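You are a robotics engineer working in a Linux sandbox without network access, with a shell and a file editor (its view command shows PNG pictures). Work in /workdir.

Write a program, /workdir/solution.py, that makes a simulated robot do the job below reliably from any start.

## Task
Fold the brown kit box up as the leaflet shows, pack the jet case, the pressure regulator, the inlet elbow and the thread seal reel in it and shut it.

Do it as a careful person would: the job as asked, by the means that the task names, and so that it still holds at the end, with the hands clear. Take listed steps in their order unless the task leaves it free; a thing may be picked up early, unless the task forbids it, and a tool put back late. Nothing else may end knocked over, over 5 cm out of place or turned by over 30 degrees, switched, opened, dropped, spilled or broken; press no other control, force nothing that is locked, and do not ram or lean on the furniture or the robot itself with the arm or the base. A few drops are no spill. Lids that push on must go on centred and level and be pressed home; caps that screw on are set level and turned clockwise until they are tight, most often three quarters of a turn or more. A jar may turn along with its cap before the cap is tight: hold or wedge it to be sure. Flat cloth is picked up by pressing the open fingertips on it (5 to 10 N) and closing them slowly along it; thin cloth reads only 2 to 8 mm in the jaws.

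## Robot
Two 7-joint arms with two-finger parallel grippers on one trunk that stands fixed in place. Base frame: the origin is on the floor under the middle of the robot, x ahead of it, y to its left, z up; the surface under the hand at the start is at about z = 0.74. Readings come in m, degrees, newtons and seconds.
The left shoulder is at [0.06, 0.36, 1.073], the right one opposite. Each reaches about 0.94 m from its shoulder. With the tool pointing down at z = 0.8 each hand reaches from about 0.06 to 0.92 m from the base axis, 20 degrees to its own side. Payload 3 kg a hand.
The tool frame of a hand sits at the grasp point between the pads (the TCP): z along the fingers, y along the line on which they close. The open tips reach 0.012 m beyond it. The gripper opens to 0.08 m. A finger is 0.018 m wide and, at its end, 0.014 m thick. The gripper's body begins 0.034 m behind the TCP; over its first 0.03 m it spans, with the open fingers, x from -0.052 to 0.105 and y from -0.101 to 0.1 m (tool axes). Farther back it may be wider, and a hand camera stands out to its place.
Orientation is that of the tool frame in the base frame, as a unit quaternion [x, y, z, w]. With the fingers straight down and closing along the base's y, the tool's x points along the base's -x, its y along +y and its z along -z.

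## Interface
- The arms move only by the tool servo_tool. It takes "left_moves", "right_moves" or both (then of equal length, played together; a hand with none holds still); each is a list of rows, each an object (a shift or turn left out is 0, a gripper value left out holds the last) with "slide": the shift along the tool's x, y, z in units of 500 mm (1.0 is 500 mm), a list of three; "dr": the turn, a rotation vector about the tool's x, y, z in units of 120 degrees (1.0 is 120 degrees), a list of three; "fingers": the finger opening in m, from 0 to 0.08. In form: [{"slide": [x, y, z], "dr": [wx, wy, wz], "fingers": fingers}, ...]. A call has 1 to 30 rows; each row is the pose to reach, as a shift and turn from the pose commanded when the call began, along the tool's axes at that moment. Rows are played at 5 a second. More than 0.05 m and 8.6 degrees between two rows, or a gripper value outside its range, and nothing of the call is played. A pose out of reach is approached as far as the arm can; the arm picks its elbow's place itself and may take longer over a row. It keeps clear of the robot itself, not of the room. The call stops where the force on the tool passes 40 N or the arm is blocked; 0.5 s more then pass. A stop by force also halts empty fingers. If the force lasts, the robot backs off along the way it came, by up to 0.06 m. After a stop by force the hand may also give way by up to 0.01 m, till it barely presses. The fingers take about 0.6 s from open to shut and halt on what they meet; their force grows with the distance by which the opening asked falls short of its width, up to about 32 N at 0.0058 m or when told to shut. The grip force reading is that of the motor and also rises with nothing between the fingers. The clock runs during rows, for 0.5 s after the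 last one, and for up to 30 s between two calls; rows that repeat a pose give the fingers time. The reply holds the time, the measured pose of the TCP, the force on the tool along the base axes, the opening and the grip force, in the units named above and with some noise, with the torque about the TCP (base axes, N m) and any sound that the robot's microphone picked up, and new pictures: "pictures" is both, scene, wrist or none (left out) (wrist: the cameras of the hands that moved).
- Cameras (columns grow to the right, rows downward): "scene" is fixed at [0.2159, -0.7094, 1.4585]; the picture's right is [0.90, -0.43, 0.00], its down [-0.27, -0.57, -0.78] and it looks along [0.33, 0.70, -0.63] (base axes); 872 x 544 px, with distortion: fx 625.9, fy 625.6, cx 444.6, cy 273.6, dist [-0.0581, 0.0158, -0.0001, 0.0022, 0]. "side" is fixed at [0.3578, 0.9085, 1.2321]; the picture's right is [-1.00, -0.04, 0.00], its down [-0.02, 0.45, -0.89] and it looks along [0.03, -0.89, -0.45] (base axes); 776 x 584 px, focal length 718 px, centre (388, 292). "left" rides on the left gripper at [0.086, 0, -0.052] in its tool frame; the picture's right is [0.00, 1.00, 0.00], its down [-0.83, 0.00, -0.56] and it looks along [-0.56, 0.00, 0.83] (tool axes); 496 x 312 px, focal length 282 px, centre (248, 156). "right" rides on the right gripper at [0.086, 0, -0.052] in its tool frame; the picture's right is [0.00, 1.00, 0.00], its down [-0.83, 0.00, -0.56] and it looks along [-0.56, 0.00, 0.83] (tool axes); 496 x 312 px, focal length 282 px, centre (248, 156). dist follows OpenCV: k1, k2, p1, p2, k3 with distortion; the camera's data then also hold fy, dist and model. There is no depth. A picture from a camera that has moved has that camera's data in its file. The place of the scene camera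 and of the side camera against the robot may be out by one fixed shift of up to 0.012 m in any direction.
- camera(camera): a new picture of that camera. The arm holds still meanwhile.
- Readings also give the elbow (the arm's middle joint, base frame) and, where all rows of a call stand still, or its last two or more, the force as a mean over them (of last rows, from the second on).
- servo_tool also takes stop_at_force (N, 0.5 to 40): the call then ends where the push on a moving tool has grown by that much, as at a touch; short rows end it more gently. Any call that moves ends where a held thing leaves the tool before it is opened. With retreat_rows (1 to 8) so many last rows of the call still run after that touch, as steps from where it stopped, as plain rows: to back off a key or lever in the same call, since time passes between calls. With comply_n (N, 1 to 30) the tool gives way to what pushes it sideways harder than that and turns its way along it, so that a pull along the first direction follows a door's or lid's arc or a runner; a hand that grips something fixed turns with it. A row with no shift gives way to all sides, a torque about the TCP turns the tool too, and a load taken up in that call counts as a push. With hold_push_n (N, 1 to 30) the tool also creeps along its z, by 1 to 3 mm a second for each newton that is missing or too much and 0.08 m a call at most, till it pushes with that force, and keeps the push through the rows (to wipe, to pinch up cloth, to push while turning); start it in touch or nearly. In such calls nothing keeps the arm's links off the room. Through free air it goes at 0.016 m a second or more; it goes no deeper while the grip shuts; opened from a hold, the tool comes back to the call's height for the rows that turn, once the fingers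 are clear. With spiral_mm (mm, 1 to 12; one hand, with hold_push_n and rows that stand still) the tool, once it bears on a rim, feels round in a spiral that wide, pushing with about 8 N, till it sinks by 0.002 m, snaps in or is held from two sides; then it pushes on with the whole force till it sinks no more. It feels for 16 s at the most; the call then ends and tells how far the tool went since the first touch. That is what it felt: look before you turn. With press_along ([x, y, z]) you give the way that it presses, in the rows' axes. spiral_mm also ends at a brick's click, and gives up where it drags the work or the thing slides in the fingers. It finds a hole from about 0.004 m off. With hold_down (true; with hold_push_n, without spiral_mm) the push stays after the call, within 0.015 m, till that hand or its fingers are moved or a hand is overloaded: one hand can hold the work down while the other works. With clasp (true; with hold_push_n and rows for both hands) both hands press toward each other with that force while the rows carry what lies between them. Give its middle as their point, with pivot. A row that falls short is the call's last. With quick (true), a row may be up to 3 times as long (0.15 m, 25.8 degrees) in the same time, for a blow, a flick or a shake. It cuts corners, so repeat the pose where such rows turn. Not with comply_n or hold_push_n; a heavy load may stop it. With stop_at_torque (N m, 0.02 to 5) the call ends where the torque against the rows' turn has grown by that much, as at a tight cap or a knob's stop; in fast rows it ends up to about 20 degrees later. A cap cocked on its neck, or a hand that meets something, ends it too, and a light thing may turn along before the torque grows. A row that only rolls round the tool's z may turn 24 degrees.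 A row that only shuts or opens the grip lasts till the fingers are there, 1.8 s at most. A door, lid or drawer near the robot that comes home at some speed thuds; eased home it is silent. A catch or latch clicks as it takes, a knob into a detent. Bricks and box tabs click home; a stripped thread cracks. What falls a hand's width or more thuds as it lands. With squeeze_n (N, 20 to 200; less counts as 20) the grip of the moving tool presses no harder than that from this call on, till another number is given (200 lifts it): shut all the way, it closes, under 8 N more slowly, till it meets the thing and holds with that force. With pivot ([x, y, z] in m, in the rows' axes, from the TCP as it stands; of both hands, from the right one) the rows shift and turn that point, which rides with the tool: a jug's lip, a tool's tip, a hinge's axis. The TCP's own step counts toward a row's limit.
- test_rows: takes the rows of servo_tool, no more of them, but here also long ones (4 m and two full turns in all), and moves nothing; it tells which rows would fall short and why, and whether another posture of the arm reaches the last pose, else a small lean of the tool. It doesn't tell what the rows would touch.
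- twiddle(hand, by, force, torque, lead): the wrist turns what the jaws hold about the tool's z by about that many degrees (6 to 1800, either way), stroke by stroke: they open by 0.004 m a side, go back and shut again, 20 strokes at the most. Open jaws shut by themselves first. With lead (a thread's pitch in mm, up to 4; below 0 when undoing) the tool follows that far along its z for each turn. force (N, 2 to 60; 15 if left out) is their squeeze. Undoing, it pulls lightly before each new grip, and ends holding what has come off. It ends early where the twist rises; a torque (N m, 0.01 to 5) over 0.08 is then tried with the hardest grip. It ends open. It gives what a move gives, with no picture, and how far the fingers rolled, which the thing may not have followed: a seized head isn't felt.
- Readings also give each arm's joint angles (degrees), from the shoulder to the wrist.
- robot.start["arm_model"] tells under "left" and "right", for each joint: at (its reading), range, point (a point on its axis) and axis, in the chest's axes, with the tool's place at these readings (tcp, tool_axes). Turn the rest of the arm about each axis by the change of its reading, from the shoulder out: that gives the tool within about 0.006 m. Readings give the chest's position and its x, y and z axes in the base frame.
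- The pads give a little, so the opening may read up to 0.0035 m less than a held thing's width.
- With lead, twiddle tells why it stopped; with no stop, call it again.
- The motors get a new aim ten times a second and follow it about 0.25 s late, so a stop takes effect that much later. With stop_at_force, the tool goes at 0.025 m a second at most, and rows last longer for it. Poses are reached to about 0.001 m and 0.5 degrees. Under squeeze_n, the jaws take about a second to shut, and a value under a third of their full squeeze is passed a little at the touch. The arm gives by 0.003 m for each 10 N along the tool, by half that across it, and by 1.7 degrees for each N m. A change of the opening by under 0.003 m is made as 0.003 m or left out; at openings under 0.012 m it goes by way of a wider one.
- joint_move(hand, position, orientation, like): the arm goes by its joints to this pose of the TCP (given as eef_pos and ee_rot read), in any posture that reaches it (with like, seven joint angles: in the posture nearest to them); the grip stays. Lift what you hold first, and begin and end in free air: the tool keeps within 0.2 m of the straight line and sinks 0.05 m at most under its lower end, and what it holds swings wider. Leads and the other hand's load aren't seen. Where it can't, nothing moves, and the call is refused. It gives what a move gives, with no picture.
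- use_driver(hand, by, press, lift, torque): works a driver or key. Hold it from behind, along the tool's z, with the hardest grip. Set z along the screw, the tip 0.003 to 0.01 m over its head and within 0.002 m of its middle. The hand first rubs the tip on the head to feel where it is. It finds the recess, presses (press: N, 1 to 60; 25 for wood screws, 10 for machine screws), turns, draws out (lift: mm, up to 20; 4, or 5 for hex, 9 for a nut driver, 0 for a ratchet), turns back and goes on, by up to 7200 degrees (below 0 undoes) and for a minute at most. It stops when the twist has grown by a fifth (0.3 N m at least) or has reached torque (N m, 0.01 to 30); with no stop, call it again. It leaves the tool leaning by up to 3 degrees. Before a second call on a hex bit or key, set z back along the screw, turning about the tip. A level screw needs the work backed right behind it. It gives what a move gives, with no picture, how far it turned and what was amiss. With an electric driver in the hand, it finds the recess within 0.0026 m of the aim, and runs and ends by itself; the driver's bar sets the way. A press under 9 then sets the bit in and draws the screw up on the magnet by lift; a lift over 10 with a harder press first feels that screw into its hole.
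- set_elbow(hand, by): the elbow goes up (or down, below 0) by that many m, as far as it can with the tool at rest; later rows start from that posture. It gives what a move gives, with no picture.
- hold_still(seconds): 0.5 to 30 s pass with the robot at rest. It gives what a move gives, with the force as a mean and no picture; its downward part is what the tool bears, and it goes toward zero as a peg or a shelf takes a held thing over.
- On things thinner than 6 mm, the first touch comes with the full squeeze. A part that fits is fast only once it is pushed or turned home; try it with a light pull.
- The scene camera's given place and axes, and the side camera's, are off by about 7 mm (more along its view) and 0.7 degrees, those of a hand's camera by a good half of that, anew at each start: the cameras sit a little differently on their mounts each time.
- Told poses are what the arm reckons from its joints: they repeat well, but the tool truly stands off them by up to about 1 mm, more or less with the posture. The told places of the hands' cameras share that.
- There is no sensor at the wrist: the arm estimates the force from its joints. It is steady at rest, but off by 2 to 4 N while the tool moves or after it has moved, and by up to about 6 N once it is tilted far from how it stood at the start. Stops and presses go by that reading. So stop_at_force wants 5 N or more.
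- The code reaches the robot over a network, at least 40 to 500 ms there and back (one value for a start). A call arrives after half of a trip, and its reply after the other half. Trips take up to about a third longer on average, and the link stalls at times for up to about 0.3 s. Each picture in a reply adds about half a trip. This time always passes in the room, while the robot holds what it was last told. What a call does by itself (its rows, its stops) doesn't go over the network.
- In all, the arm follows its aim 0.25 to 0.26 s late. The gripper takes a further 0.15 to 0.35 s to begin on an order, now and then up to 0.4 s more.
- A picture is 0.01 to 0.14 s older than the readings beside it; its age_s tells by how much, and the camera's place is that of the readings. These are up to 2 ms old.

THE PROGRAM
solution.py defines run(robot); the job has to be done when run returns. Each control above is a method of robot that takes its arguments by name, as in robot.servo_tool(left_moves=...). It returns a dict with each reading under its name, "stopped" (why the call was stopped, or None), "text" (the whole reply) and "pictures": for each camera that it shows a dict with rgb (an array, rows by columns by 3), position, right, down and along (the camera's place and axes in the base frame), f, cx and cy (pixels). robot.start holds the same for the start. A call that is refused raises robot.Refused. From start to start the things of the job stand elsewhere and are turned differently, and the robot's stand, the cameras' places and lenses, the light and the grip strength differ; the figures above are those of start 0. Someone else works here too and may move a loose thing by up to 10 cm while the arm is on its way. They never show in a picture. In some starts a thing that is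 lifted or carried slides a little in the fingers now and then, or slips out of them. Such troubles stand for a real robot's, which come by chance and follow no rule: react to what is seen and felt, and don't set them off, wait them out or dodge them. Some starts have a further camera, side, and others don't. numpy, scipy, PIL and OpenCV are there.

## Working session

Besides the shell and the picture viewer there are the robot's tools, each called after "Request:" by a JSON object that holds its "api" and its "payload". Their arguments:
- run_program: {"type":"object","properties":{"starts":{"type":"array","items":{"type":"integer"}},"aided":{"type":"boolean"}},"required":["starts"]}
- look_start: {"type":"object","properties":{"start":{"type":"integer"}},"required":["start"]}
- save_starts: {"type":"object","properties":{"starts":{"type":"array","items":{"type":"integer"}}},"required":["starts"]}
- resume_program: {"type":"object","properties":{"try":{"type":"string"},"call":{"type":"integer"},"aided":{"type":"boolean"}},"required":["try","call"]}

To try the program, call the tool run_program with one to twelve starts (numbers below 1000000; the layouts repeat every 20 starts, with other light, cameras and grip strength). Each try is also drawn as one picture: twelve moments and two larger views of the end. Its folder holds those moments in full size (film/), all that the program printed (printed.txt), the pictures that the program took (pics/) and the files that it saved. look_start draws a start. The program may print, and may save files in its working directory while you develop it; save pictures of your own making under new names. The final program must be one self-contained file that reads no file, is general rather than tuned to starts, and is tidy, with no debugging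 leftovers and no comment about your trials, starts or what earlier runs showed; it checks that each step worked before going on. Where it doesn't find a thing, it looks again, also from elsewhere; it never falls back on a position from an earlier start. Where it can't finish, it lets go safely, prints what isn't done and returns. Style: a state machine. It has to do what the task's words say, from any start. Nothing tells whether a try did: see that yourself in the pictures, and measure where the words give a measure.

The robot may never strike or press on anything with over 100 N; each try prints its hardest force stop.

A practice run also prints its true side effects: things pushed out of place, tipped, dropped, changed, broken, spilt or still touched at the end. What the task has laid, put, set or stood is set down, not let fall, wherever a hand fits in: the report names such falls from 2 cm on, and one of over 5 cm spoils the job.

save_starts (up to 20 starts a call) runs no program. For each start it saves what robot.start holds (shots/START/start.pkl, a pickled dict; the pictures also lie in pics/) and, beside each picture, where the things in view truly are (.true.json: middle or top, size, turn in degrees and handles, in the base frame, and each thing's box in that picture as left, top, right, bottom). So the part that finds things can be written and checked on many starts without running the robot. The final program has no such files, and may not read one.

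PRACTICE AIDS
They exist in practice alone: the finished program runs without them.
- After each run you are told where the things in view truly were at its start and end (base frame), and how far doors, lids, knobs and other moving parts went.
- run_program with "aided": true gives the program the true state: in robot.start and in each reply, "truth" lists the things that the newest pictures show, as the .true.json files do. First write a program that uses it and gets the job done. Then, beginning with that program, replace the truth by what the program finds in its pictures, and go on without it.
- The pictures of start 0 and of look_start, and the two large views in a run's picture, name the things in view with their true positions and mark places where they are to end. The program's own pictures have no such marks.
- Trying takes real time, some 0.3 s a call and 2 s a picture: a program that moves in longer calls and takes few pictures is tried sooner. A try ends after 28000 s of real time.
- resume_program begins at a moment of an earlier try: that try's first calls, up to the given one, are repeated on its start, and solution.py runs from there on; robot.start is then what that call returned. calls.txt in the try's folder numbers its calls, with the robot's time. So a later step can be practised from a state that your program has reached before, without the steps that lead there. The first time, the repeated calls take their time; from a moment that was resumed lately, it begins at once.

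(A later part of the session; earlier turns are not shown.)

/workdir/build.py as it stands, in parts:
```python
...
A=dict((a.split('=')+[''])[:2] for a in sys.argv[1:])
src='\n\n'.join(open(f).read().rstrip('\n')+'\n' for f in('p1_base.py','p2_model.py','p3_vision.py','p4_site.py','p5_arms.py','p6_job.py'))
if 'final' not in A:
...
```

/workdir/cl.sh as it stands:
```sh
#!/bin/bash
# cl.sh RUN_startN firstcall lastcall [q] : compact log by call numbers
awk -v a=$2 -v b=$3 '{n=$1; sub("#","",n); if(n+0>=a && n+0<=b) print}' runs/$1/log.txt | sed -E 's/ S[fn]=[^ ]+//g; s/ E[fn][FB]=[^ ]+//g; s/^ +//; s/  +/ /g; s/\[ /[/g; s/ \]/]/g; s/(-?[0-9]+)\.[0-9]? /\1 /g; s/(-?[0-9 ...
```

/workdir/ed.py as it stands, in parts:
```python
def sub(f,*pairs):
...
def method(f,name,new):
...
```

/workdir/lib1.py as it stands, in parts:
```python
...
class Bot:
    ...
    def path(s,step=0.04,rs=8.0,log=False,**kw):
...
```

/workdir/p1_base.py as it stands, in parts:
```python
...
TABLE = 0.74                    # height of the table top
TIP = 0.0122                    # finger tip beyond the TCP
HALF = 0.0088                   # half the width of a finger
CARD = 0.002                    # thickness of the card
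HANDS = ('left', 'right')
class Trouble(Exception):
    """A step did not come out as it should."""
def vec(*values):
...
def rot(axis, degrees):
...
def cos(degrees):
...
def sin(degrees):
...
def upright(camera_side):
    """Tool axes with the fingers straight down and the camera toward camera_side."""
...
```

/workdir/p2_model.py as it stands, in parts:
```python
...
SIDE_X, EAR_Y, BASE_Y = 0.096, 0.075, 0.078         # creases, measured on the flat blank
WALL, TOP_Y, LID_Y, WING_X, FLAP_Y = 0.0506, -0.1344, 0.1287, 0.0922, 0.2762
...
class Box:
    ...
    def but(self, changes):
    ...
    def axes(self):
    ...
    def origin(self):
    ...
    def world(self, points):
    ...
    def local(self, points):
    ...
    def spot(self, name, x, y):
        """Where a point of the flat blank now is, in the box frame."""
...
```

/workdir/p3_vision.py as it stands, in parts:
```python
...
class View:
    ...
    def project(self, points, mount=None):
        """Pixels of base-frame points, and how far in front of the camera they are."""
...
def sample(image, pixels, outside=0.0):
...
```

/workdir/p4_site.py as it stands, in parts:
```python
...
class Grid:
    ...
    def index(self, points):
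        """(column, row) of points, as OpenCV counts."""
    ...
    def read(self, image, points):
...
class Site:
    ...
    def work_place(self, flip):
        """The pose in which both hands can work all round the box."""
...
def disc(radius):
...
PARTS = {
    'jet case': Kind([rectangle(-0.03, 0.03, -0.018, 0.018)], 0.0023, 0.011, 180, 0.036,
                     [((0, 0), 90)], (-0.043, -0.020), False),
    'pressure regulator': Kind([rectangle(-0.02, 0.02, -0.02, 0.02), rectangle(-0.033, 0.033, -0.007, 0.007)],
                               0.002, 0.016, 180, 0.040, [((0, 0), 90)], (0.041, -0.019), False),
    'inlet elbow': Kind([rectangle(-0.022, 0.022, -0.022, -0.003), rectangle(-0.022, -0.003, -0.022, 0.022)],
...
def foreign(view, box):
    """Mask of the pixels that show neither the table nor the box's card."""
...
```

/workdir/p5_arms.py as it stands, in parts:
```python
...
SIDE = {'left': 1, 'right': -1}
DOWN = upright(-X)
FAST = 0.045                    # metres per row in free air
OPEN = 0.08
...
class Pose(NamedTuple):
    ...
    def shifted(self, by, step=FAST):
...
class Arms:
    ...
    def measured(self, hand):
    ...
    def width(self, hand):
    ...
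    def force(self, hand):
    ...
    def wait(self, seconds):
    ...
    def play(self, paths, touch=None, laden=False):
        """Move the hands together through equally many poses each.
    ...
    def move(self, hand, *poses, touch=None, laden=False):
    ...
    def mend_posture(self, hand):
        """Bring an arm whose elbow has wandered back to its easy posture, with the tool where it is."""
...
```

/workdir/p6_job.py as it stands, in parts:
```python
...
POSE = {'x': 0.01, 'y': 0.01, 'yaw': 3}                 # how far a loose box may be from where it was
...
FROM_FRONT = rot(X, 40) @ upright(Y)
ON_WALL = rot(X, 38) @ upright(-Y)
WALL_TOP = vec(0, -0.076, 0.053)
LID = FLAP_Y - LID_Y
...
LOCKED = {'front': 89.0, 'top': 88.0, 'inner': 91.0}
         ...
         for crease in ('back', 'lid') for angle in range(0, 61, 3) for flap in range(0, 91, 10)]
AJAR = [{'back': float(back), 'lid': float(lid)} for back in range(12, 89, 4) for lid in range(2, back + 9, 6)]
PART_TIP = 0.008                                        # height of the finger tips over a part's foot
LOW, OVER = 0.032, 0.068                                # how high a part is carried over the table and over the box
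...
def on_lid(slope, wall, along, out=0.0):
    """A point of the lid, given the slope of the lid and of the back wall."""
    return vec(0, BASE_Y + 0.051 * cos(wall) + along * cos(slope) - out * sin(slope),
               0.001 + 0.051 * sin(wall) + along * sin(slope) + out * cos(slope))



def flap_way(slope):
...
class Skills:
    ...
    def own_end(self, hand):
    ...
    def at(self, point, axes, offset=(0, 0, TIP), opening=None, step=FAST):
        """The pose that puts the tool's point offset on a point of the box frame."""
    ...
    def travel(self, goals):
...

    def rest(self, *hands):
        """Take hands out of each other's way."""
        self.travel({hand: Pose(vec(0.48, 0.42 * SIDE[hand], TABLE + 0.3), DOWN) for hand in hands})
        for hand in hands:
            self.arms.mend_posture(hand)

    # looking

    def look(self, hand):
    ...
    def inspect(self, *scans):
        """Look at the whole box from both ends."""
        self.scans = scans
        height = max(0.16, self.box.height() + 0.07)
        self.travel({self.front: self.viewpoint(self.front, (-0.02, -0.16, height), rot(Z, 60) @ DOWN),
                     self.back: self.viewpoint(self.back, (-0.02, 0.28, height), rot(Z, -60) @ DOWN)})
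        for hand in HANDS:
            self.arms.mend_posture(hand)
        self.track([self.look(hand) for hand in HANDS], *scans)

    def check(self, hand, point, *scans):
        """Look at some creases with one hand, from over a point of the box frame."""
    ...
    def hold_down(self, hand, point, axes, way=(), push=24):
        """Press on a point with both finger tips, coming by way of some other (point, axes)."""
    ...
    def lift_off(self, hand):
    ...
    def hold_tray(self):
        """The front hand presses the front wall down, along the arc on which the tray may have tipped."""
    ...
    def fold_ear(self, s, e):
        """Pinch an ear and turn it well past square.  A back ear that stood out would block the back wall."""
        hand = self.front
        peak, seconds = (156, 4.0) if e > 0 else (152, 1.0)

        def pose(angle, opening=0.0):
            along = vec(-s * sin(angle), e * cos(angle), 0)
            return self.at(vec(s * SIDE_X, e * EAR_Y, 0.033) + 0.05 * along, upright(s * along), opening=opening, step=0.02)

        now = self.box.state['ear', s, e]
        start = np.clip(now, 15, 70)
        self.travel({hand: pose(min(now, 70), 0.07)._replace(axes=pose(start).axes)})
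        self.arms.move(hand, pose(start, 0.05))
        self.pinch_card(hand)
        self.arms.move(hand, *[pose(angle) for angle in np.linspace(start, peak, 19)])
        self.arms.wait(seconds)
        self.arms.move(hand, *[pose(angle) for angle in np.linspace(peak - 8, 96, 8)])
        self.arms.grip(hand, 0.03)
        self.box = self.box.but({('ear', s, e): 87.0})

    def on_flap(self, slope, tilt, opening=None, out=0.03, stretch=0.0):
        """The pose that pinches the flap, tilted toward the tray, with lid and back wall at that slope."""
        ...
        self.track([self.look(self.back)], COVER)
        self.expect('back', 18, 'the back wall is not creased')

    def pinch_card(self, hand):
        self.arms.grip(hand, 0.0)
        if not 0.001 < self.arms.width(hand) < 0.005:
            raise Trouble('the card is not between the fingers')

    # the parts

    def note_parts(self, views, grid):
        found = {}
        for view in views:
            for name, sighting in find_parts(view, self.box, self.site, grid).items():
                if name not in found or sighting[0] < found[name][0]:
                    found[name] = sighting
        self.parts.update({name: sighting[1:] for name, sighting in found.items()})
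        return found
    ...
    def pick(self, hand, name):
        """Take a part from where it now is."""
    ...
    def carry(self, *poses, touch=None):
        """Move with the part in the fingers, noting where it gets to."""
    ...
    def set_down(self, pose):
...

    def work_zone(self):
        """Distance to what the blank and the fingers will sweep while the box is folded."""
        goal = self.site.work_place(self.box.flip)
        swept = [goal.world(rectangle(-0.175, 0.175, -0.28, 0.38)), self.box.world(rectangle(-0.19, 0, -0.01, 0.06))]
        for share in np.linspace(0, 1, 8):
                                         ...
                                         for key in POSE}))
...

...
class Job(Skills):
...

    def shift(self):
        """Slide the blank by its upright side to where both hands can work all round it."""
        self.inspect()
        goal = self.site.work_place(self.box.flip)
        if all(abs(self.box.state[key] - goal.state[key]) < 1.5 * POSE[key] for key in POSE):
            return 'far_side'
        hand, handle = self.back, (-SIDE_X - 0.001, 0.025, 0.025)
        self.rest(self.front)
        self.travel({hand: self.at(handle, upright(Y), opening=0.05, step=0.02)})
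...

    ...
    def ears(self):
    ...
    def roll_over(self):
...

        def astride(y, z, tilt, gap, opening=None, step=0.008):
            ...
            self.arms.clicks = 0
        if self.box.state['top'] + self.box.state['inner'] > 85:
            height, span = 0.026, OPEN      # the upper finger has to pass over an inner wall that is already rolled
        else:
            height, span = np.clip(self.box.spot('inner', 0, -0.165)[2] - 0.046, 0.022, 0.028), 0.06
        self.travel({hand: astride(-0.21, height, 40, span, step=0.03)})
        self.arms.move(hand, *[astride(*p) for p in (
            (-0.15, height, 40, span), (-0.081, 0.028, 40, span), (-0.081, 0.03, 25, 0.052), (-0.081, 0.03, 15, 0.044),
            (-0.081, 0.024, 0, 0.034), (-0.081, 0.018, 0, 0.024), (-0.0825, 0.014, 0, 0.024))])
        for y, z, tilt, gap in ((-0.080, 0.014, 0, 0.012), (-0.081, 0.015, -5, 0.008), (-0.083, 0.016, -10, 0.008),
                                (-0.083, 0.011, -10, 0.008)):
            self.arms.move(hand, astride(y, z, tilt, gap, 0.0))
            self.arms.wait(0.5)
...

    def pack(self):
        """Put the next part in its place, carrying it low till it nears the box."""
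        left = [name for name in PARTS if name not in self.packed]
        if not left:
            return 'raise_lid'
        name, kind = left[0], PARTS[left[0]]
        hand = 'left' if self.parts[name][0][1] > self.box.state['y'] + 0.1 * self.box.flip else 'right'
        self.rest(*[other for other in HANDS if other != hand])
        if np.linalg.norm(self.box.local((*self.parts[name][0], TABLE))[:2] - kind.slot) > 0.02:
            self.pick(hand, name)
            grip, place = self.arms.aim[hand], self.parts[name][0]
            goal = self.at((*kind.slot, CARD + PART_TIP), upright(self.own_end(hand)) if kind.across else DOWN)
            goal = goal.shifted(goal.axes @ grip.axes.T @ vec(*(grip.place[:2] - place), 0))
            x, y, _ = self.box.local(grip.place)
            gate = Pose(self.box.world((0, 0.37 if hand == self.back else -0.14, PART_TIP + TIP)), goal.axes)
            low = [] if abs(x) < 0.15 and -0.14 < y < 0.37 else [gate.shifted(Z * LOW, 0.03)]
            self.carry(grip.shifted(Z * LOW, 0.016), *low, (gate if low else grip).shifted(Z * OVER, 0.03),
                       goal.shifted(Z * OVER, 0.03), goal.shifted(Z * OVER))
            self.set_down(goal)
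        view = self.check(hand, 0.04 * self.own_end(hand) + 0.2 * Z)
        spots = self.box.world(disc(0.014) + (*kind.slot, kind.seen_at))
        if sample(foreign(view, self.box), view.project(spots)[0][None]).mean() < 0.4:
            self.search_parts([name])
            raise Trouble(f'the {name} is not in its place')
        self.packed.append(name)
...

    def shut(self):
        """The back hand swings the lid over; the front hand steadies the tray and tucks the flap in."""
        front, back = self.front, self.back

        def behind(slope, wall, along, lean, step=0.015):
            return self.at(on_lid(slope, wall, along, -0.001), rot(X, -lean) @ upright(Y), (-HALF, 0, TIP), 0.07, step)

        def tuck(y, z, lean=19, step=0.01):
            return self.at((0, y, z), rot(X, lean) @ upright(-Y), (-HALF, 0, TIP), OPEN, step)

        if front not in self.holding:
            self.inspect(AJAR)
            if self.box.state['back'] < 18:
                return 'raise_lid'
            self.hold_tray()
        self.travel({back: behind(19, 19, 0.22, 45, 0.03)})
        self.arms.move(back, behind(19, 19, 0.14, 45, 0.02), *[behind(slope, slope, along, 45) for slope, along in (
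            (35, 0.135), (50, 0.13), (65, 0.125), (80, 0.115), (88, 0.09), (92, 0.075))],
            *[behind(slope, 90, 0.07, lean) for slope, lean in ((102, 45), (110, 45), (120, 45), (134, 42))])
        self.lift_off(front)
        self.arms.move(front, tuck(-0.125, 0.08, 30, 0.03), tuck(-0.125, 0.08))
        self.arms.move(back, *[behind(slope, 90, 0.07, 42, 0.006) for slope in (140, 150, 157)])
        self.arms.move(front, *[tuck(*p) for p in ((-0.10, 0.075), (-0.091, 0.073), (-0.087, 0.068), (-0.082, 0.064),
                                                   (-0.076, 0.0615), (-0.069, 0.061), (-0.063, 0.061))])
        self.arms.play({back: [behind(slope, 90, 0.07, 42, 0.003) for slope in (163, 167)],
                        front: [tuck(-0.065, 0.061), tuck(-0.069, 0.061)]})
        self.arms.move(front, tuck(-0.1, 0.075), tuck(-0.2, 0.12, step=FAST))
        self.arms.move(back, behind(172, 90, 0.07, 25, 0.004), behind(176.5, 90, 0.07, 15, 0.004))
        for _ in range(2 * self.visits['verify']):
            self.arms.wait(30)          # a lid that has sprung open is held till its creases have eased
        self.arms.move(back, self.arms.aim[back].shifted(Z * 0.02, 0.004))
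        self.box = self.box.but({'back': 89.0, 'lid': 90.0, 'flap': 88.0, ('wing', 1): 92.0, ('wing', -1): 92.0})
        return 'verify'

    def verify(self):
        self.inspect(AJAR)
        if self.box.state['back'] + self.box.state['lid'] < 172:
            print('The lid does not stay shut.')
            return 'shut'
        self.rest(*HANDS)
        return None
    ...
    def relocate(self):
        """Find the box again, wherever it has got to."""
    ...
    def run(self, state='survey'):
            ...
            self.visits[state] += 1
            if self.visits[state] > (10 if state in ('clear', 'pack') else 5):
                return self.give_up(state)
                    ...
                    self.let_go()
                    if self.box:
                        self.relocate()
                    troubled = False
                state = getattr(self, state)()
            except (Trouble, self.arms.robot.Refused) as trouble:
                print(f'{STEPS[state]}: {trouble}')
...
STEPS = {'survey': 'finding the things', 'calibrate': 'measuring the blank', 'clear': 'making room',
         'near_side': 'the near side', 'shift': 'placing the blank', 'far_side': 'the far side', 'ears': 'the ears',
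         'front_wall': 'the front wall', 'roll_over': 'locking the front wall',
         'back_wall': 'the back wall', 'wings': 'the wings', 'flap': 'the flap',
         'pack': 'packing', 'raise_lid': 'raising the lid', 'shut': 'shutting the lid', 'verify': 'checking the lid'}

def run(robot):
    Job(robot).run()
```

```bash
cd /workdir && cat > tmp/e.py <<'EOF'
from ed import *
F='p6_job.py'
sub(F,
'''        if self.box.state['top'] + self.box.state['inner'] > 85:
            height, span = 0.026, OPEN      # the upper finger has to pass over an inner wall that is already rolled
        else:
            height, span = np.clip(self.box.spot('inner', 0, -0.165)[2] - 0.046, 0.022, 0.028), 0.06
''','''        bend = self.box.state['top'] + self.box.state['inner']
        rolled = self.visits['roll_over'] > 1 and (85 < bend < 135 or self.box.state['front'] > 75)
        span = OPEN if rolled else 0.06         # the upper finger passes over an inner wall that is already rolled
        height = np.clip(self.box.spot('front', 0, -LID_Y)[2] - 0.002, 0.016, 0.028)
''',
'''(-0.0825, 0.014, 0, 0.024))])
''','''(-0.0825, 0.014, 0, 0.024))])
        for y, gap in ((-0.082, 0.02), (-0.081, 0.016), (-0.080, 0.012)):       # a sudden grip would jerk the box
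            self.arms.move(hand, astride(y, 0.014, 0, gap))
''',
'''AJAR = [{'back': float(back), 'lid': float(lid)} for back in range(12, 89, 4) for lid in range(2, back + 9, 6)]
''','''AJAR = [{'back': float(back), 'lid': float(lid), 'flap': 88.0 if back + lid > 165 else 50.0}
        for back in range(12, 89, 4) for lid in range(2, back + 9, 6)]
''',
'''(10 if state in ('clear', 'pack') else 5)''','''(16 if state in ('clear', 'pack') else 6)''',
'''                    if self.box:
                        self.relocate()
''','''                    if self.box:
                        self.relocate()
                    if state in IN_PLACE and not self.near_work_place(4):
                        self.slide_to_work_place()
''',
'''

def run(robot):''','''IN_PLACE = list(STEPS)[list(STEPS).index('far_side'):list(STEPS).index('shut')]


def run(robot):''',
'''    # the parts
''','''    def near_work_place(self, tolerance):
        goal = self.site.work_place(self.box.flip)
        return all(abs(self.box.state[key] - goal.state[key]) < tolerance * POSE[key] for key in POSE)

    def slide_to_work_place(self):
        """Slide the box by its near side to where both hands can work all round it."""
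        hand, handle = self.back, (-SIDE_X - 0.001, 0.025, 0.027)
        goal = self.site.work_place(self.box.flip)
        self.rest(self.front)
        self.travel({hand: self.at(handle, upright(Y), opening=0.05, step=0.02)})
        self.pinch_card(hand)
        self.box = self.box.but({key: goal.state[key] for key in POSE})
        self.arms.move(hand, self.at(handle, upright(Y), step=0.01))
        self.arms.grip(hand, 0.04)

    # the parts
''',
'''    def work_zone(self):''','''    def check_packed(self):
        """See that every part that was put into the box lies in its place."""
        hand, other = sorted(HANDS, key=lambda key: np.linalg.norm(self.arms.aim[key].place - self.box.origin()))
        self.rest(other)
        view = self.check(hand, 0.04 * self.own_end(hand) + 0.2 * Z)
        for name in self.packed:
            spots = self.box.world(disc(0.014) + (*PARTS[name].slot, PARTS[name].seen_at))
            if sample(foreign(view, self.box), view.project(spots)[0][None]).mean() < 0.4:
                self.packed.remove(name)
                raise Trouble(f'the {name} is not in its place')

    def work_zone(self):''',
'''    def rest(self, *hands):
        """Take hands out of each other's way."""
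        self.travel({hand: Pose(vec(0.48, 0.42 * SIDE[hand], TABLE + 0.3), DOWN) for hand in hands})
        for hand in hands:
            self.arms.mend_posture(hand)
''','''    def rest(self, *hands):
        """Take hands out of each other's way."""
        goals = {hand: REST[hand] for hand in hands if np.linalg.norm(self.arms.aim[hand].place - REST[hand].place) > 0.005}
        if goals:
            self.travel(goals)
        for hand in goals:
            self.arms.mend_posture(hand)
''',
'''ON_WALL = rot''','''REST = {hand: Pose(vec(0.48, 0.42 * side, TABLE + 0.3), DOWN) for hand, side in SIDE.items()}
ON_WALL = rot''',
'''               0.001 + 0.051 * sin(wall) + along * sin(slope) + out * cos(slope))


''','''               0.001 + 0.051 * sin(wall) + along * sin(slope) + out * cos(slope))

''')
method(F,'shift','''
    def shift(self):
        self.inspect()
        if self.near_work_place(1.5):
            return 'far_side'
        self.slide_to_work_place()
        return 'shift'
''')
method(F,'pack','''
    def pack(self):
        """Put the next part in its place, carrying it low till it nears the box."""
        if self.packed:
            self.check_packed()
        left = [name for name in PARTS if name not in self.packed]
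        if not left:
            return 'raise_lid'
        name, kind = left[0], PARTS[left[0]]
        hand = 'left' if self.parts[name][0][1] > self.box.state['y'] + 0.1 * self.box.flip else 'right'
        self.rest(*[other for other in HANDS if other != hand])
        self.pick(hand, name)
        grip, place = self.arms.aim[hand], self.parts[name][0]
        goal = self.at((*kind.slot, CARD + PART_TIP), upright(self.own_end(hand)) if kind.across else DOWN)
        goal = goal.shifted(goal.axes @ grip.axes.T @ vec(*(grip.place[:2] - place), 0))
        x, y, _ = self.box.local(grip.place)
        gate = Pose(self.box.world((0, 0.37 if hand == self.back else -0.14, PART_TIP + TIP)), goal.axes)
        low = [] if abs(x) < 0.15 and -0.14 < y < 0.37 else [gate.shifted(Z * LOW, 0.03)]
        self.carry(grip.shifted(Z * LOW, 0.016), *low, (gate if low else grip).shifted(Z * OVER, 0.03),
                   goal.shifted(Z * OVER, 0.03), goal.shifted(Z * OVER))
        self.set_down(goal)
        self.packed.append(name)
        return 'pack'
''')
method(F,'shut','''
    def shut(self):
        """The back hand swings the lid over; the front hand steadies the tray and tucks the flap in."""
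        front, back = self.front, self.back

        def behind(slope, wall, along, lean=42, step=0.015):
            edge = HALF if slope + lean > 180 else -HALF
            return self.at(on_lid(slope, wall, along, -0.001), rot(X, -lean) @ upright(Y), (edge, 0, TIP), 0.07, step)

        def tuck(y, z, lean=19, step=0.01):
            return self.at((0, y, z), rot(X, lean) @ upright(-Y), (-HALF, 0, TIP), OPEN, step)

        if front not in self.holding:
            self.inspect(AJAR)
            if self.box.state['back'] < 18:
                return 'raise_lid'
            self.hold_tray()
        if self.box.state['back'] + self.box.state['lid'] < 60:
            way = [behind(19, 19, 0.22, 45, 0.03), behind(19, 19, 0.14, 45, 0.02), *[behind(*p, 45) for p in (
                (35, 35, 0.135), (50, 50, 0.13), (65, 65, 0.125), (80, 80, 0.115), (88, 88, 0.09), (92, 90, 0.075),
                (102, 90, 0.07), (110, 90, 0.07), (120, 90, 0.07))]]
        else:
            # A lid that has been shut before is pushed at its hinge, or its wings would land on the ears.
            way = [behind(20, 20, 0.06).shifted(Z * 0.017), *[behind(wall + 45, wall, 0.014, step=0.008) for wall in range(50, 91, 10)],
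                   behind(135, 90, 0.04, step=0.008)]
        self.travel({back: way[0]})
        self.arms.move(back, *way[1:], behind(135, 90, 0.07))
        self.lift_off(front)
        self.arms.move(front, tuck(-0.125, 0.08, 30, 0.03), tuck(-0.125, 0.08))
        self.arms.move(back, *[behind(slope, 90, 0.054, step=0.005) for slope in (140, 150, 158)])
        self.arms.move(front, *[tuck(*p) for p in ((-0.10, 0.075), (-0.091, 0.073), (-0.087, 0.068), (-0.082, 0.065),
                                                   (-0.076, 0.063), (-0.069, 0.062), (-0.063, 0.061))])
        self.arms.play({back: [behind(slope, 90, 0.054, step=0.002) for slope in (167, 173)],
                        front: [tuck(-0.064, 0.061), tuck(-0.069, 0.061)]})
        if np.linalg.norm(self.arms.force(back)) > 18:
            raise Trouble('the flap is caught on the front wall')
        self.arms.move(front, tuck(-0.1, 0.075), tuck(-0.2, 0.12, step=FAST))
        self.arms.move(back, behind(177, 90, 0.054, 25, 0.004), behind(180, 90, 0.054, 15, 0.004))
        for _ in range(2 * self.visits['verify']):
            self.arms.wait(30)          # a lid that has sprung open is held till its creases have eased
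        self.arms.move(back, self.arms.aim[back].shifted(Z * 0.02, 0.004))
        self.box = self.box.but({'back': 89.0, 'lid': 90.0, 'flap': 88.0, ('wing', 1): 92.0, ('wing', -1): 92.0})
        return 'verify'
''')
sub(F,'''        for hand in HANDS:
            self.arms.grip(hand, min(OPEN, self.arms.width(hand) + 0.015))
        self.rest(*HANDS)
''','''        for hand in sorted(HANDS, key=lambda key: key in self.holding):     # a hand that holds the box down goes last
            among_parts = self.packed and np.all(np.abs(self.box.local(self.arms.aim[hand].place)) < (0.09, 0.07, 0.045))
            self.arms.grip(hand, min(OPEN, self.arms.width(hand) + 0.01) if among_parts else OPEN)
            self.rest(hand)
''')
EOF
python3 -c "import sys; sys.path.insert(0,'.'); exec(open('tmp/e.py').read())"; python3 build.py max=2 && timeout 500 python3 mock.py 0 2>&1 | tail -3 | cut -c1-900; python3 build.py resume=065_start5:468 peek=shut,verify
```

```text
shutting the lid: the flap is caught on the front wall
stopped by harness ['shut', 'shut', 'shut']
time 979.7999999999989 pics 84
runs/065_start5/state_468_shut.b64
```

Request:
{"api": "resume_program", "payload": {"try": "065_start5", "call": 468, "aided": true}}

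```text
start 5: the program ran to its end; ended at 887 s after 18 calls; force stops 1, the hardest at 40 N; side effects: none; picture: runs/068_start5/film.png
truly, at the start (base frame, m): brown kit box middle [0.448, -0.161, 0.741], turned -17.0 degrees; jet case middle [0.675, -0.449, 0.75], turned 84.0 degrees; brown kit box inside top [0.448, -0.16, 0.742], turned -17.0 degrees; pressure regulator middle [0.484, -0.418, 0.751], turned 88.0 degrees; inlet elbow middle [0.373, 0.216, 0.75], turned -85.0 degrees; thread seal reel middle [0.536, 0.203, 0.749], turned -136.0 degrees; brown kit box lid middle [0.507, 0.032, 0.741], turned to 0.0 degrees (shut 90.0, open 0.0); brown kit box right lid wing middle [0.615, 0.003, 0.741], turned to 0.0 degrees (shut 90.0, open 0.0); brown kit box lid flap middle [0.534, 0.123, 0.741], turned to 0.0 degrees (shut 90.0, open 0.0); brown kit box wall top middle [0.409, -0.287, 0.741], turned to -0.0 degrees (shut 90.0, open 0.0); brown kit box inner wall middle [0.401, -0.314, 0.741], turned to -0.0 degrees (shut 90.0, open 0.0); brown kit box front wall middle [0.418, -0.26, 0.741], turned to -0.0 degrees (shut 90.0, open 0.0); brown kit box back wall middle [0.478, -0.062, 0.741], turned to -0.0 degrees (shut 90.0, open 0.0); brown kit box right front ear middle [0.533, -0.297, 0.741], turned to -0.0 degrees (shut 90.0, open 0.0); brown kit box left lid wing middle [0.401, 0.068, 0.741], turned to 0.0 degrees (shut 90.0, open 0.0); brown kit box right back ear middle [0.594, -0.098, 0.741], turned to 0.0 degrees (shut 90.0, open 0.0)
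truly, at the end (base frame, m): brown kit box middle [0.493, -0.047, 0.741], turned 0.0 degrees; jet case middle [0.458, -0.069, 0.752], turned 0.0 degrees; brown kit box inside top [0.493, -0.045, 0.742], turned 0.0 degrees; pressure regulator middle [0.538, -0.067, 0.753], turned 0.0 degrees; inlet elbow middle [0.454, -0.009, 0.753], turned -178.0 degrees; thread seal reel middle [0.53, -0.008, 0.751], turned -165.0 degrees; brown kit box wall top middle [0.494, -0.122, 0.792], turned to 82.4 degrees (shut 90.0, open 0.0); brown kit box front wall middle [0.494, -0.125, 0.767], turned to 89.5 degrees (shut 90.0, open 0.0); brown kit box inner wall middle [0.494, -0.119, 0.768], turned to 96.8 degrees (shut 90.0, open 0.0); brown kit box lid flap middle [0.494, -0.115, 0.771], turned to 87.4 degrees (shut 90.0, open 0.0); brown kit box left front ear middle [0.427, -0.123, 0.767], turned to 89.6 degrees (shut 90.0, open 0.0); brown kit box right front ear middle [0.561, -0.122, 0.767], turned to 89.6 degrees (shut 90.0, open 0.0)
truly, parts that move: brown kit box lid turns from 90 (shut) to 0 (open) degrees: 0 at the start, -4.6 to 92.4 on the way, 92.4 at the end; brown kit box right lid wing turns from 90 (shut) to 0 (open) degrees: 0 at the start, 0 to 170.5 on the way, 95.4 at the end; brown kit box lid flap turns from 90 (shut) to 0 (open) degrees: 0 at the start, -0.2 to 109.5 on the way, 87.4 at the end; brown kit box wall top turns from 90 (shut) to 0 (open) degrees: -0 at the start, -0 to 99.4 on the way, 82.4 at the end; brown kit box inner wall turns from 90 (shut) to 0 (open) degrees: -0 at the start, -0 to 107.9 on the way, 96.8 at the end; brown kit box front wall turns from 90 (shut) to 0 (open) degrees: -0 at the start, -0.2 to 90.5 on the way, 89.5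 at the end; brown kit box back wall turns from 90 (shut) to 0 (open) degrees: -0 at the start, -1.6 to 90.5 on the way, 87.6 at the end; brown kit box right front ear turns from 90 (shut) to 0 (open) degrees: -0 at the start, -61.1 to 152.3 on the way, 89.6 at the end
The box is folded, packed and shut.
```

```bash
cd /workdir && ./cl.sh 068_start5 468 490 | cut -c1-140; grep -n force mock.py | head -5; python3 build.py resume=065_start5:482 peek=shut,verify
```

```text
#468 STATE shut
#469 s l [-0 349 90] F[3 0 0] w70 B[0.493, -0.044, 0.741]0 WT=82 IW=97 FW=90 LFE=90 RFE=90 LF=55 LS=89 RS=89 LBE=90
#470 s l [-0 44 105] F[2 3 0] w70 L=43 BW=90 LLW=98 RLW=96
#471 s r [-1 -77 75] F[-2 -0 -1] w79
#472 s r [-0 -136 89] F[-1 -0 0] w79 RBE=90
#473 s l [0 30 87] F[1 1 2] w70 B[0.493, -0.047, 0.741]0 L=66
#474 s r [-0 -74 70] F[-0 -3 -1] w79 L=63 LF=107
#475 s l [0 28 74] F[1 4 4] w70 LF=110 L=84 BW=88
#475 s r [-0 -81 70] F[-0 -4 -0] w79
#476 s r [-1 -210 128] F[-0 -1 -0] w79 LF=92
#477 s l [0 19 66] F[3 0 5] w70 L=92 LF=87
#478 s l [-0 19 85] F[1 1 -1] w70
#478 STATE verify
#479 s l [-21 280 171] F[1 -0 0] w0
#479 s r [-20 -159 172] F[0 -0 0] w0
#480 j l [-19 279 171] F[1 0 -0] w0
#484 fit n272 sh0.000 (0.492,-0.049,0.3) err(-0.6,-1.8,0.3) tilt0 front=87/90 top=88/82 inner=91/97 back=88 lid=92/92 flap=88/87 Wf=92/95 Wn
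#485 s l [-10 469 300] F[1 -0 1] w0
#485 s r [-14 -370 300] F[-1 0 -1] w0
#486 j l [-10 468 300] F[1 0 1] w0
#486 END
15:        for h in HANDS: r.update({h+'_eef_pos':s.p[h][0],h+'_ee_rot':Rotation.from_matrix(s.p[h][1]).as_quat(),h+'_gripper_width':s.w[h],h+'_force':[0,0,20],h+'_joint angles':list(s.q[h]),h+'_elbow':SHOULDER[h]})
runs/065_start5/state_482_shut.b64
```

Request:
{"api": "resume_program", "payload": {"try": "065_start5", "call": 482, "aided": true}}

```text
start 5: the program ran to its end; ended at 991 s after 31 calls; force stops 0; side effects: none; picture: runs/069_start5/film.png
truly, at the start (base frame, m): brown kit box middle [0.448, -0.161, 0.741], turned -17.0 degrees; jet case middle [0.675, -0.449, 0.75], turned 84.0 degrees; brown kit box inside top [0.448, -0.16, 0.742], turned -17.0 degrees; pressure regulator middle [0.484, -0.418, 0.751], turned 88.0 degrees; inlet elbow middle [0.373, 0.216, 0.75], turned -85.0 degrees; thread seal reel middle [0.536, 0.203, 0.749], turned -136.0 degrees; brown kit box lid middle [0.507, 0.032, 0.741], turned to 0.0 degrees (shut 90.0, open 0.0); brown kit box right lid wing middle [0.615, 0.003, 0.741], turned to 0.0 degrees (shut 90.0, open 0.0); brown kit box lid flap middle [0.534, 0.123, 0.741], turned to 0.0 degrees (shut 90.0, open 0.0); brown kit box wall top middle [0.409, -0.287, 0.741], turned to -0.0 degrees (shut 90.0, open 0.0); brown kit box inner wall middle [0.401, -0.314, 0.741], turned to -0.0 degrees (shut 90.0, open 0.0); brown kit box front wall middle [0.418, -0.26, 0.741], turned to -0.0 degrees (shut 90.0, open 0.0); brown kit box back wall middle [0.478, -0.062, 0.741], turned to -0.0 degrees (shut 90.0, open 0.0); brown kit box right front ear middle [0.533, -0.297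, 0.741], turned to -0.0 degrees (shut 90.0, open 0.0); brown kit box left lid wing middle [0.401, 0.068, 0.741], turned to 0.0 degrees (shut 90.0, open 0.0); brown kit box right back ear middle [0.594, -0.098, 0.741], turned to 0.0 degrees (shut 90.0, open 0.0)
truly, at the end (base frame, m): brown kit box middle [0.495, -0.031, 0.741], turned 0.0 degrees; jet case middle [0.46, -0.054, 0.752], turned 0.0 degrees; inlet elbow middle [0.456, 0.008, 0.753], turned -179.0 degrees; thread seal reel middle [0.532, 0.008, 0.751], turned -165.0 degrees; brown kit box wall top middle [0.495, -0.107, 0.792], turned to 82.5 degrees (shut 90.0, open 0.0); brown kit box front wall middle [0.495, -0.11, 0.767], turned to 89.5 degrees (shut 90.0, open 0.0); brown kit box inner wall middle [0.495, -0.104, 0.768], turned to 96.6 degrees (shut 90.0, open 0.0); brown kit box lid flap middle [0.495, -0.1, 0.767], turned to 86.2 degrees (shut 90.0, open 0.0)
truly, parts that move: brown kit box lid turns from 90 (shut) to 0 (open) degrees: 0 at the start, -0.2 to 93.6 on the way, 93.6 at the end; brown kit box right lid wing turns from 90 (shut) to 0 (open) degrees: 0 at the start, 0 to 95.6 on the way, 94.9 at the end; brown kit box lid flap turns from 90 (shut) to 0 (open) degrees: 0 at the start, 0 to 96.8 on the way, 86.2 at the end; brown kit box wall top turns from 90 (shut) to 0 (open) degrees: -0 at the start, -0 to 82.5 on the way, 82.5 at the end; brown kit box inner wall turns from 90 (shut) to 0 (open) degrees: -0 at the start, -0 to 96.8 on the way, 96.6 at the end; brown kit box front wall turns from 90 (shut) to 0 (open) degrees: -0 at the start, -0 to 90.5 on the way, 89.5 at the end; brown kit box back wall turns from 90 (shut) to 0 (open) degrees: -0 at the start, -0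 to 90.7 on the way, 87.7 at the end; brown kit box right front ear turns from 90 (shut) to 0 (open) degrees: -0 at the start, -0 to -0 on the way, -0 at the end
The box is folded, packed and shut.
```

```bash
cd /workdir && ./cl.sh 069_start5 482 520 | cut -c1-150
```

```text
#482 STATE shut
#483 s l [-19 280 286] F[0 0 0] w0 B[0.495, -0.035, 0.741]0 LF=44 L=48 WT=82 LLW=98 FW=90 IW=97 RLW=96 LS=89 BW=50 RS=89
#483 s r [-20 -158 286] F[-1 0 -2] w0
#484 j l [-19 279 286] F[1 1 1] w0
#488 fit n483 sh0.000 (0.494,-0.037,-0.1) err(-0.9,-1.7,-0.1) tilt0 front=85/90 top=88/82 inner=91/97 back=46/50 lid=51/48 flap=48/44 Wf=92/96 Wn=97/9
#489 s r [-1 -66 110] F[-2 -0 0] w80 LBE=89 RBE=89
#490 s r [-1 -75 68] F[-4 -2 14] w79
#491 s r [-1 -74 68] F[-6 -2 20] w79
#492 s l [0 198 57] F[1 0 0] w0
#493 t l [0 197 57] F[2 1 0] w0
#493 txt ['left hand out of reach, approached as far as the arm can: row 1']
#494 s l [-0 44 105] F[2 0 0] w69 L=56 BW=83
#495 s r [-1 -75 75] F[-1 -2 -1] w80 LF=34
#496 s r [-1 -136 89] F[-1 -0 0] w80 LF=44
#497 s l [-0 30 87] F[1 0 2] w69 L=74 BW=86
#498 s r [-1 -75 68] F[-1 -4 -4] w80 L=70 LF=97
#499 s l [0 26 73] F[2 1 1] w69 B[0.495, -0.032, 0.741]0 L=87 LF=91
#499 s r [-1 -80 70] F[-1 1 0] w80
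#500 s r [-1 -211 128] F[-1 1 0] w80
#501 s l [0 19 66] F[1 1 1] w69 L=94 LF=86
#504 s l [0 19 85] F[3 1 0] w69
#504 STATE verify
#505 s l [-20 280 171] F[2 -0 0] w0
#505 s r [-20 -159 172] F[-0 -0 -0] w0
#506 t l [-20 280 172] F[1 0 1] w0
#506 txt ['left hand out of reach, approached as far as the arm can: row 1']
#507 j l [-20 279 172] F[1 1 1] w0
#511 fit n274 sh0.000 (0.494,-0.033,-0.2) err(-0.7,-2.1,-0.2) tilt0 front=86/90 top=88/82 inner=91/97 back=88/88 lid=92/94 flap=88/86 Wf=92/95 Wn=92/9
#512 s l [-15 453 299] F[1 1 0] w0
#512 s r [-13 -386 299] F[-1 0 -0] w0
#513 j l [-15 453 300] F[0 1 -0] w0
#513 END
```

View /workdir/runs/069_start5/film.png

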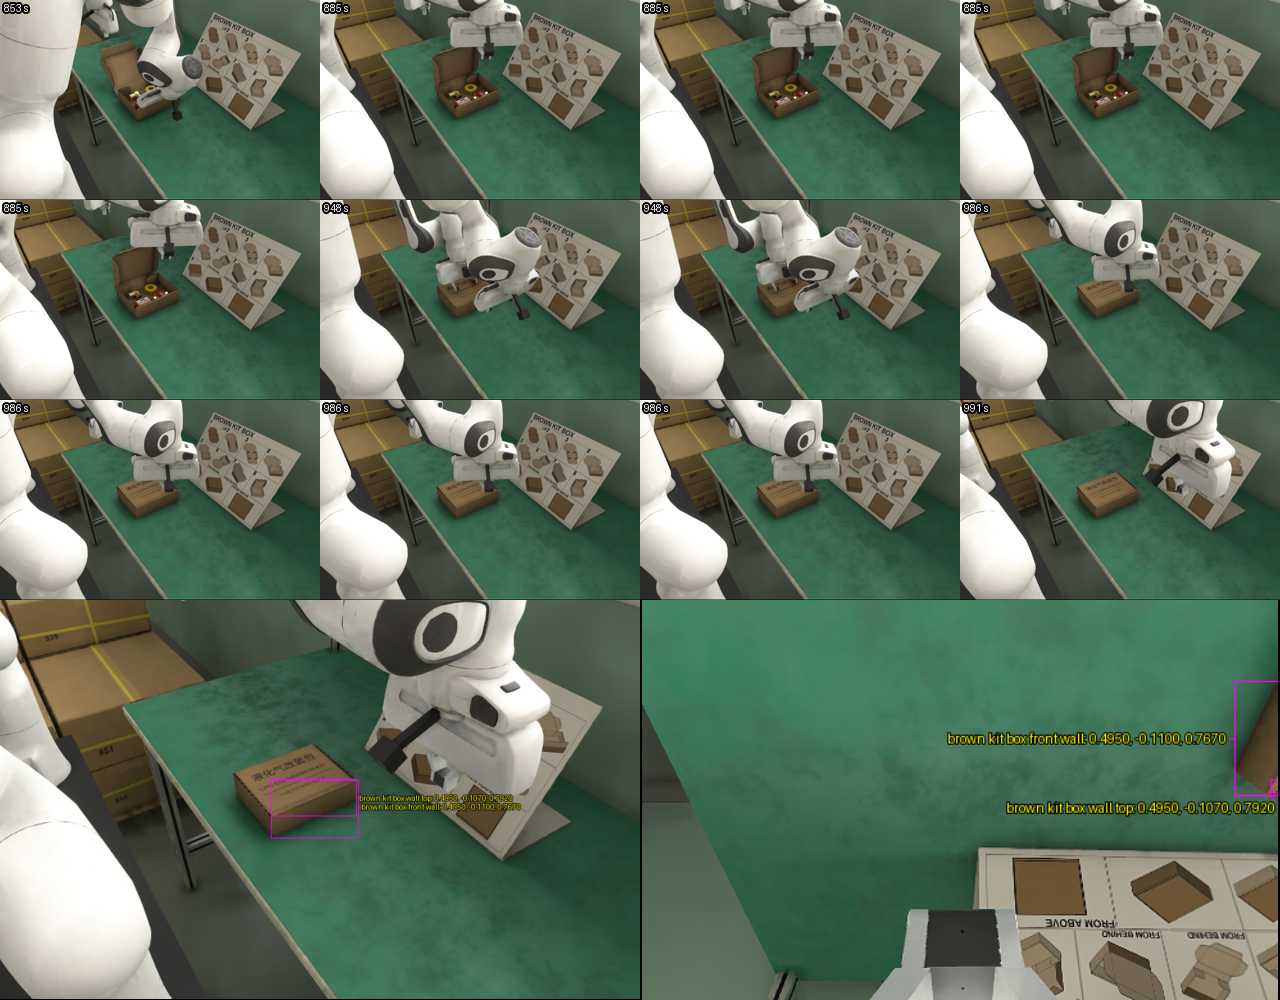

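```bash
cd /workdir && cat > tmp/e.py <<'EOF'
from ed import *
F='p6_job.py'
sub(F,
'WALL_TOP = vec(0, -0.076, 0.053)','WALL_TOP = vec(0, -0.075, 0.053)',
'''        self.arms.grip(hand, 0.03)
        self.box = self.box.but(LOCKED)
        self.hold_tray()
''','''        x, y, _ = self.box.world(Y * (self.box.local(self.arms.measured(hand).place) - WALL_TOP))
        self.box = self.box.but({'x': x, 'y': y, **LOCKED})         # the wall is where the fingers hold it
        self.arms.grip(hand, 0.03)
        self.hold_down(hand, WALL_TOP + Y * 0.0015, ON_WALL, push=27)
''')
sub('mock.py',"h+'_force':[0,0,20]","h+'_force':[0,0,17]")
EOF
python3 -c "import sys; sys.path.insert(0,'.'); exec(open('tmp/e.py').read())"; python3 build.py max=5 && timeout 500 python3 mock.py 0 2>&1 | tail -2 | cut -c1-900
```

```text
#0 t0 STATE survey;#6 t4 STATE calibrate;#18 t16 STATE clear;#29 t32 STATE clear;#40 t50 STATE clear;#50 t67 STATE clear;#50 t67 STATE near_side;#78 t117 STATE shift;#88 t137 STATE shift;#91 t140 STATE far_side;#119 t189 STATE ears;#164 t280 STATE ears;#169 t289 STATE front_wall;#188 t324 STATE roll_over;#208 t359 STATE back_wall;#254 t447 STATE wings;#306 t533 STATE flap;#343 t603 STATE pack;#354 t624 STATE pack;#366 t646 STATE pack;#379 t671 STATE pack;#391 t691 STATE pack;#393 t693 STATE raise_lid;#431 t761 STATE shut;#441 t789 STATE verify;The box is folded, packed and shut.
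time 794.3999999999992 pics 69
```

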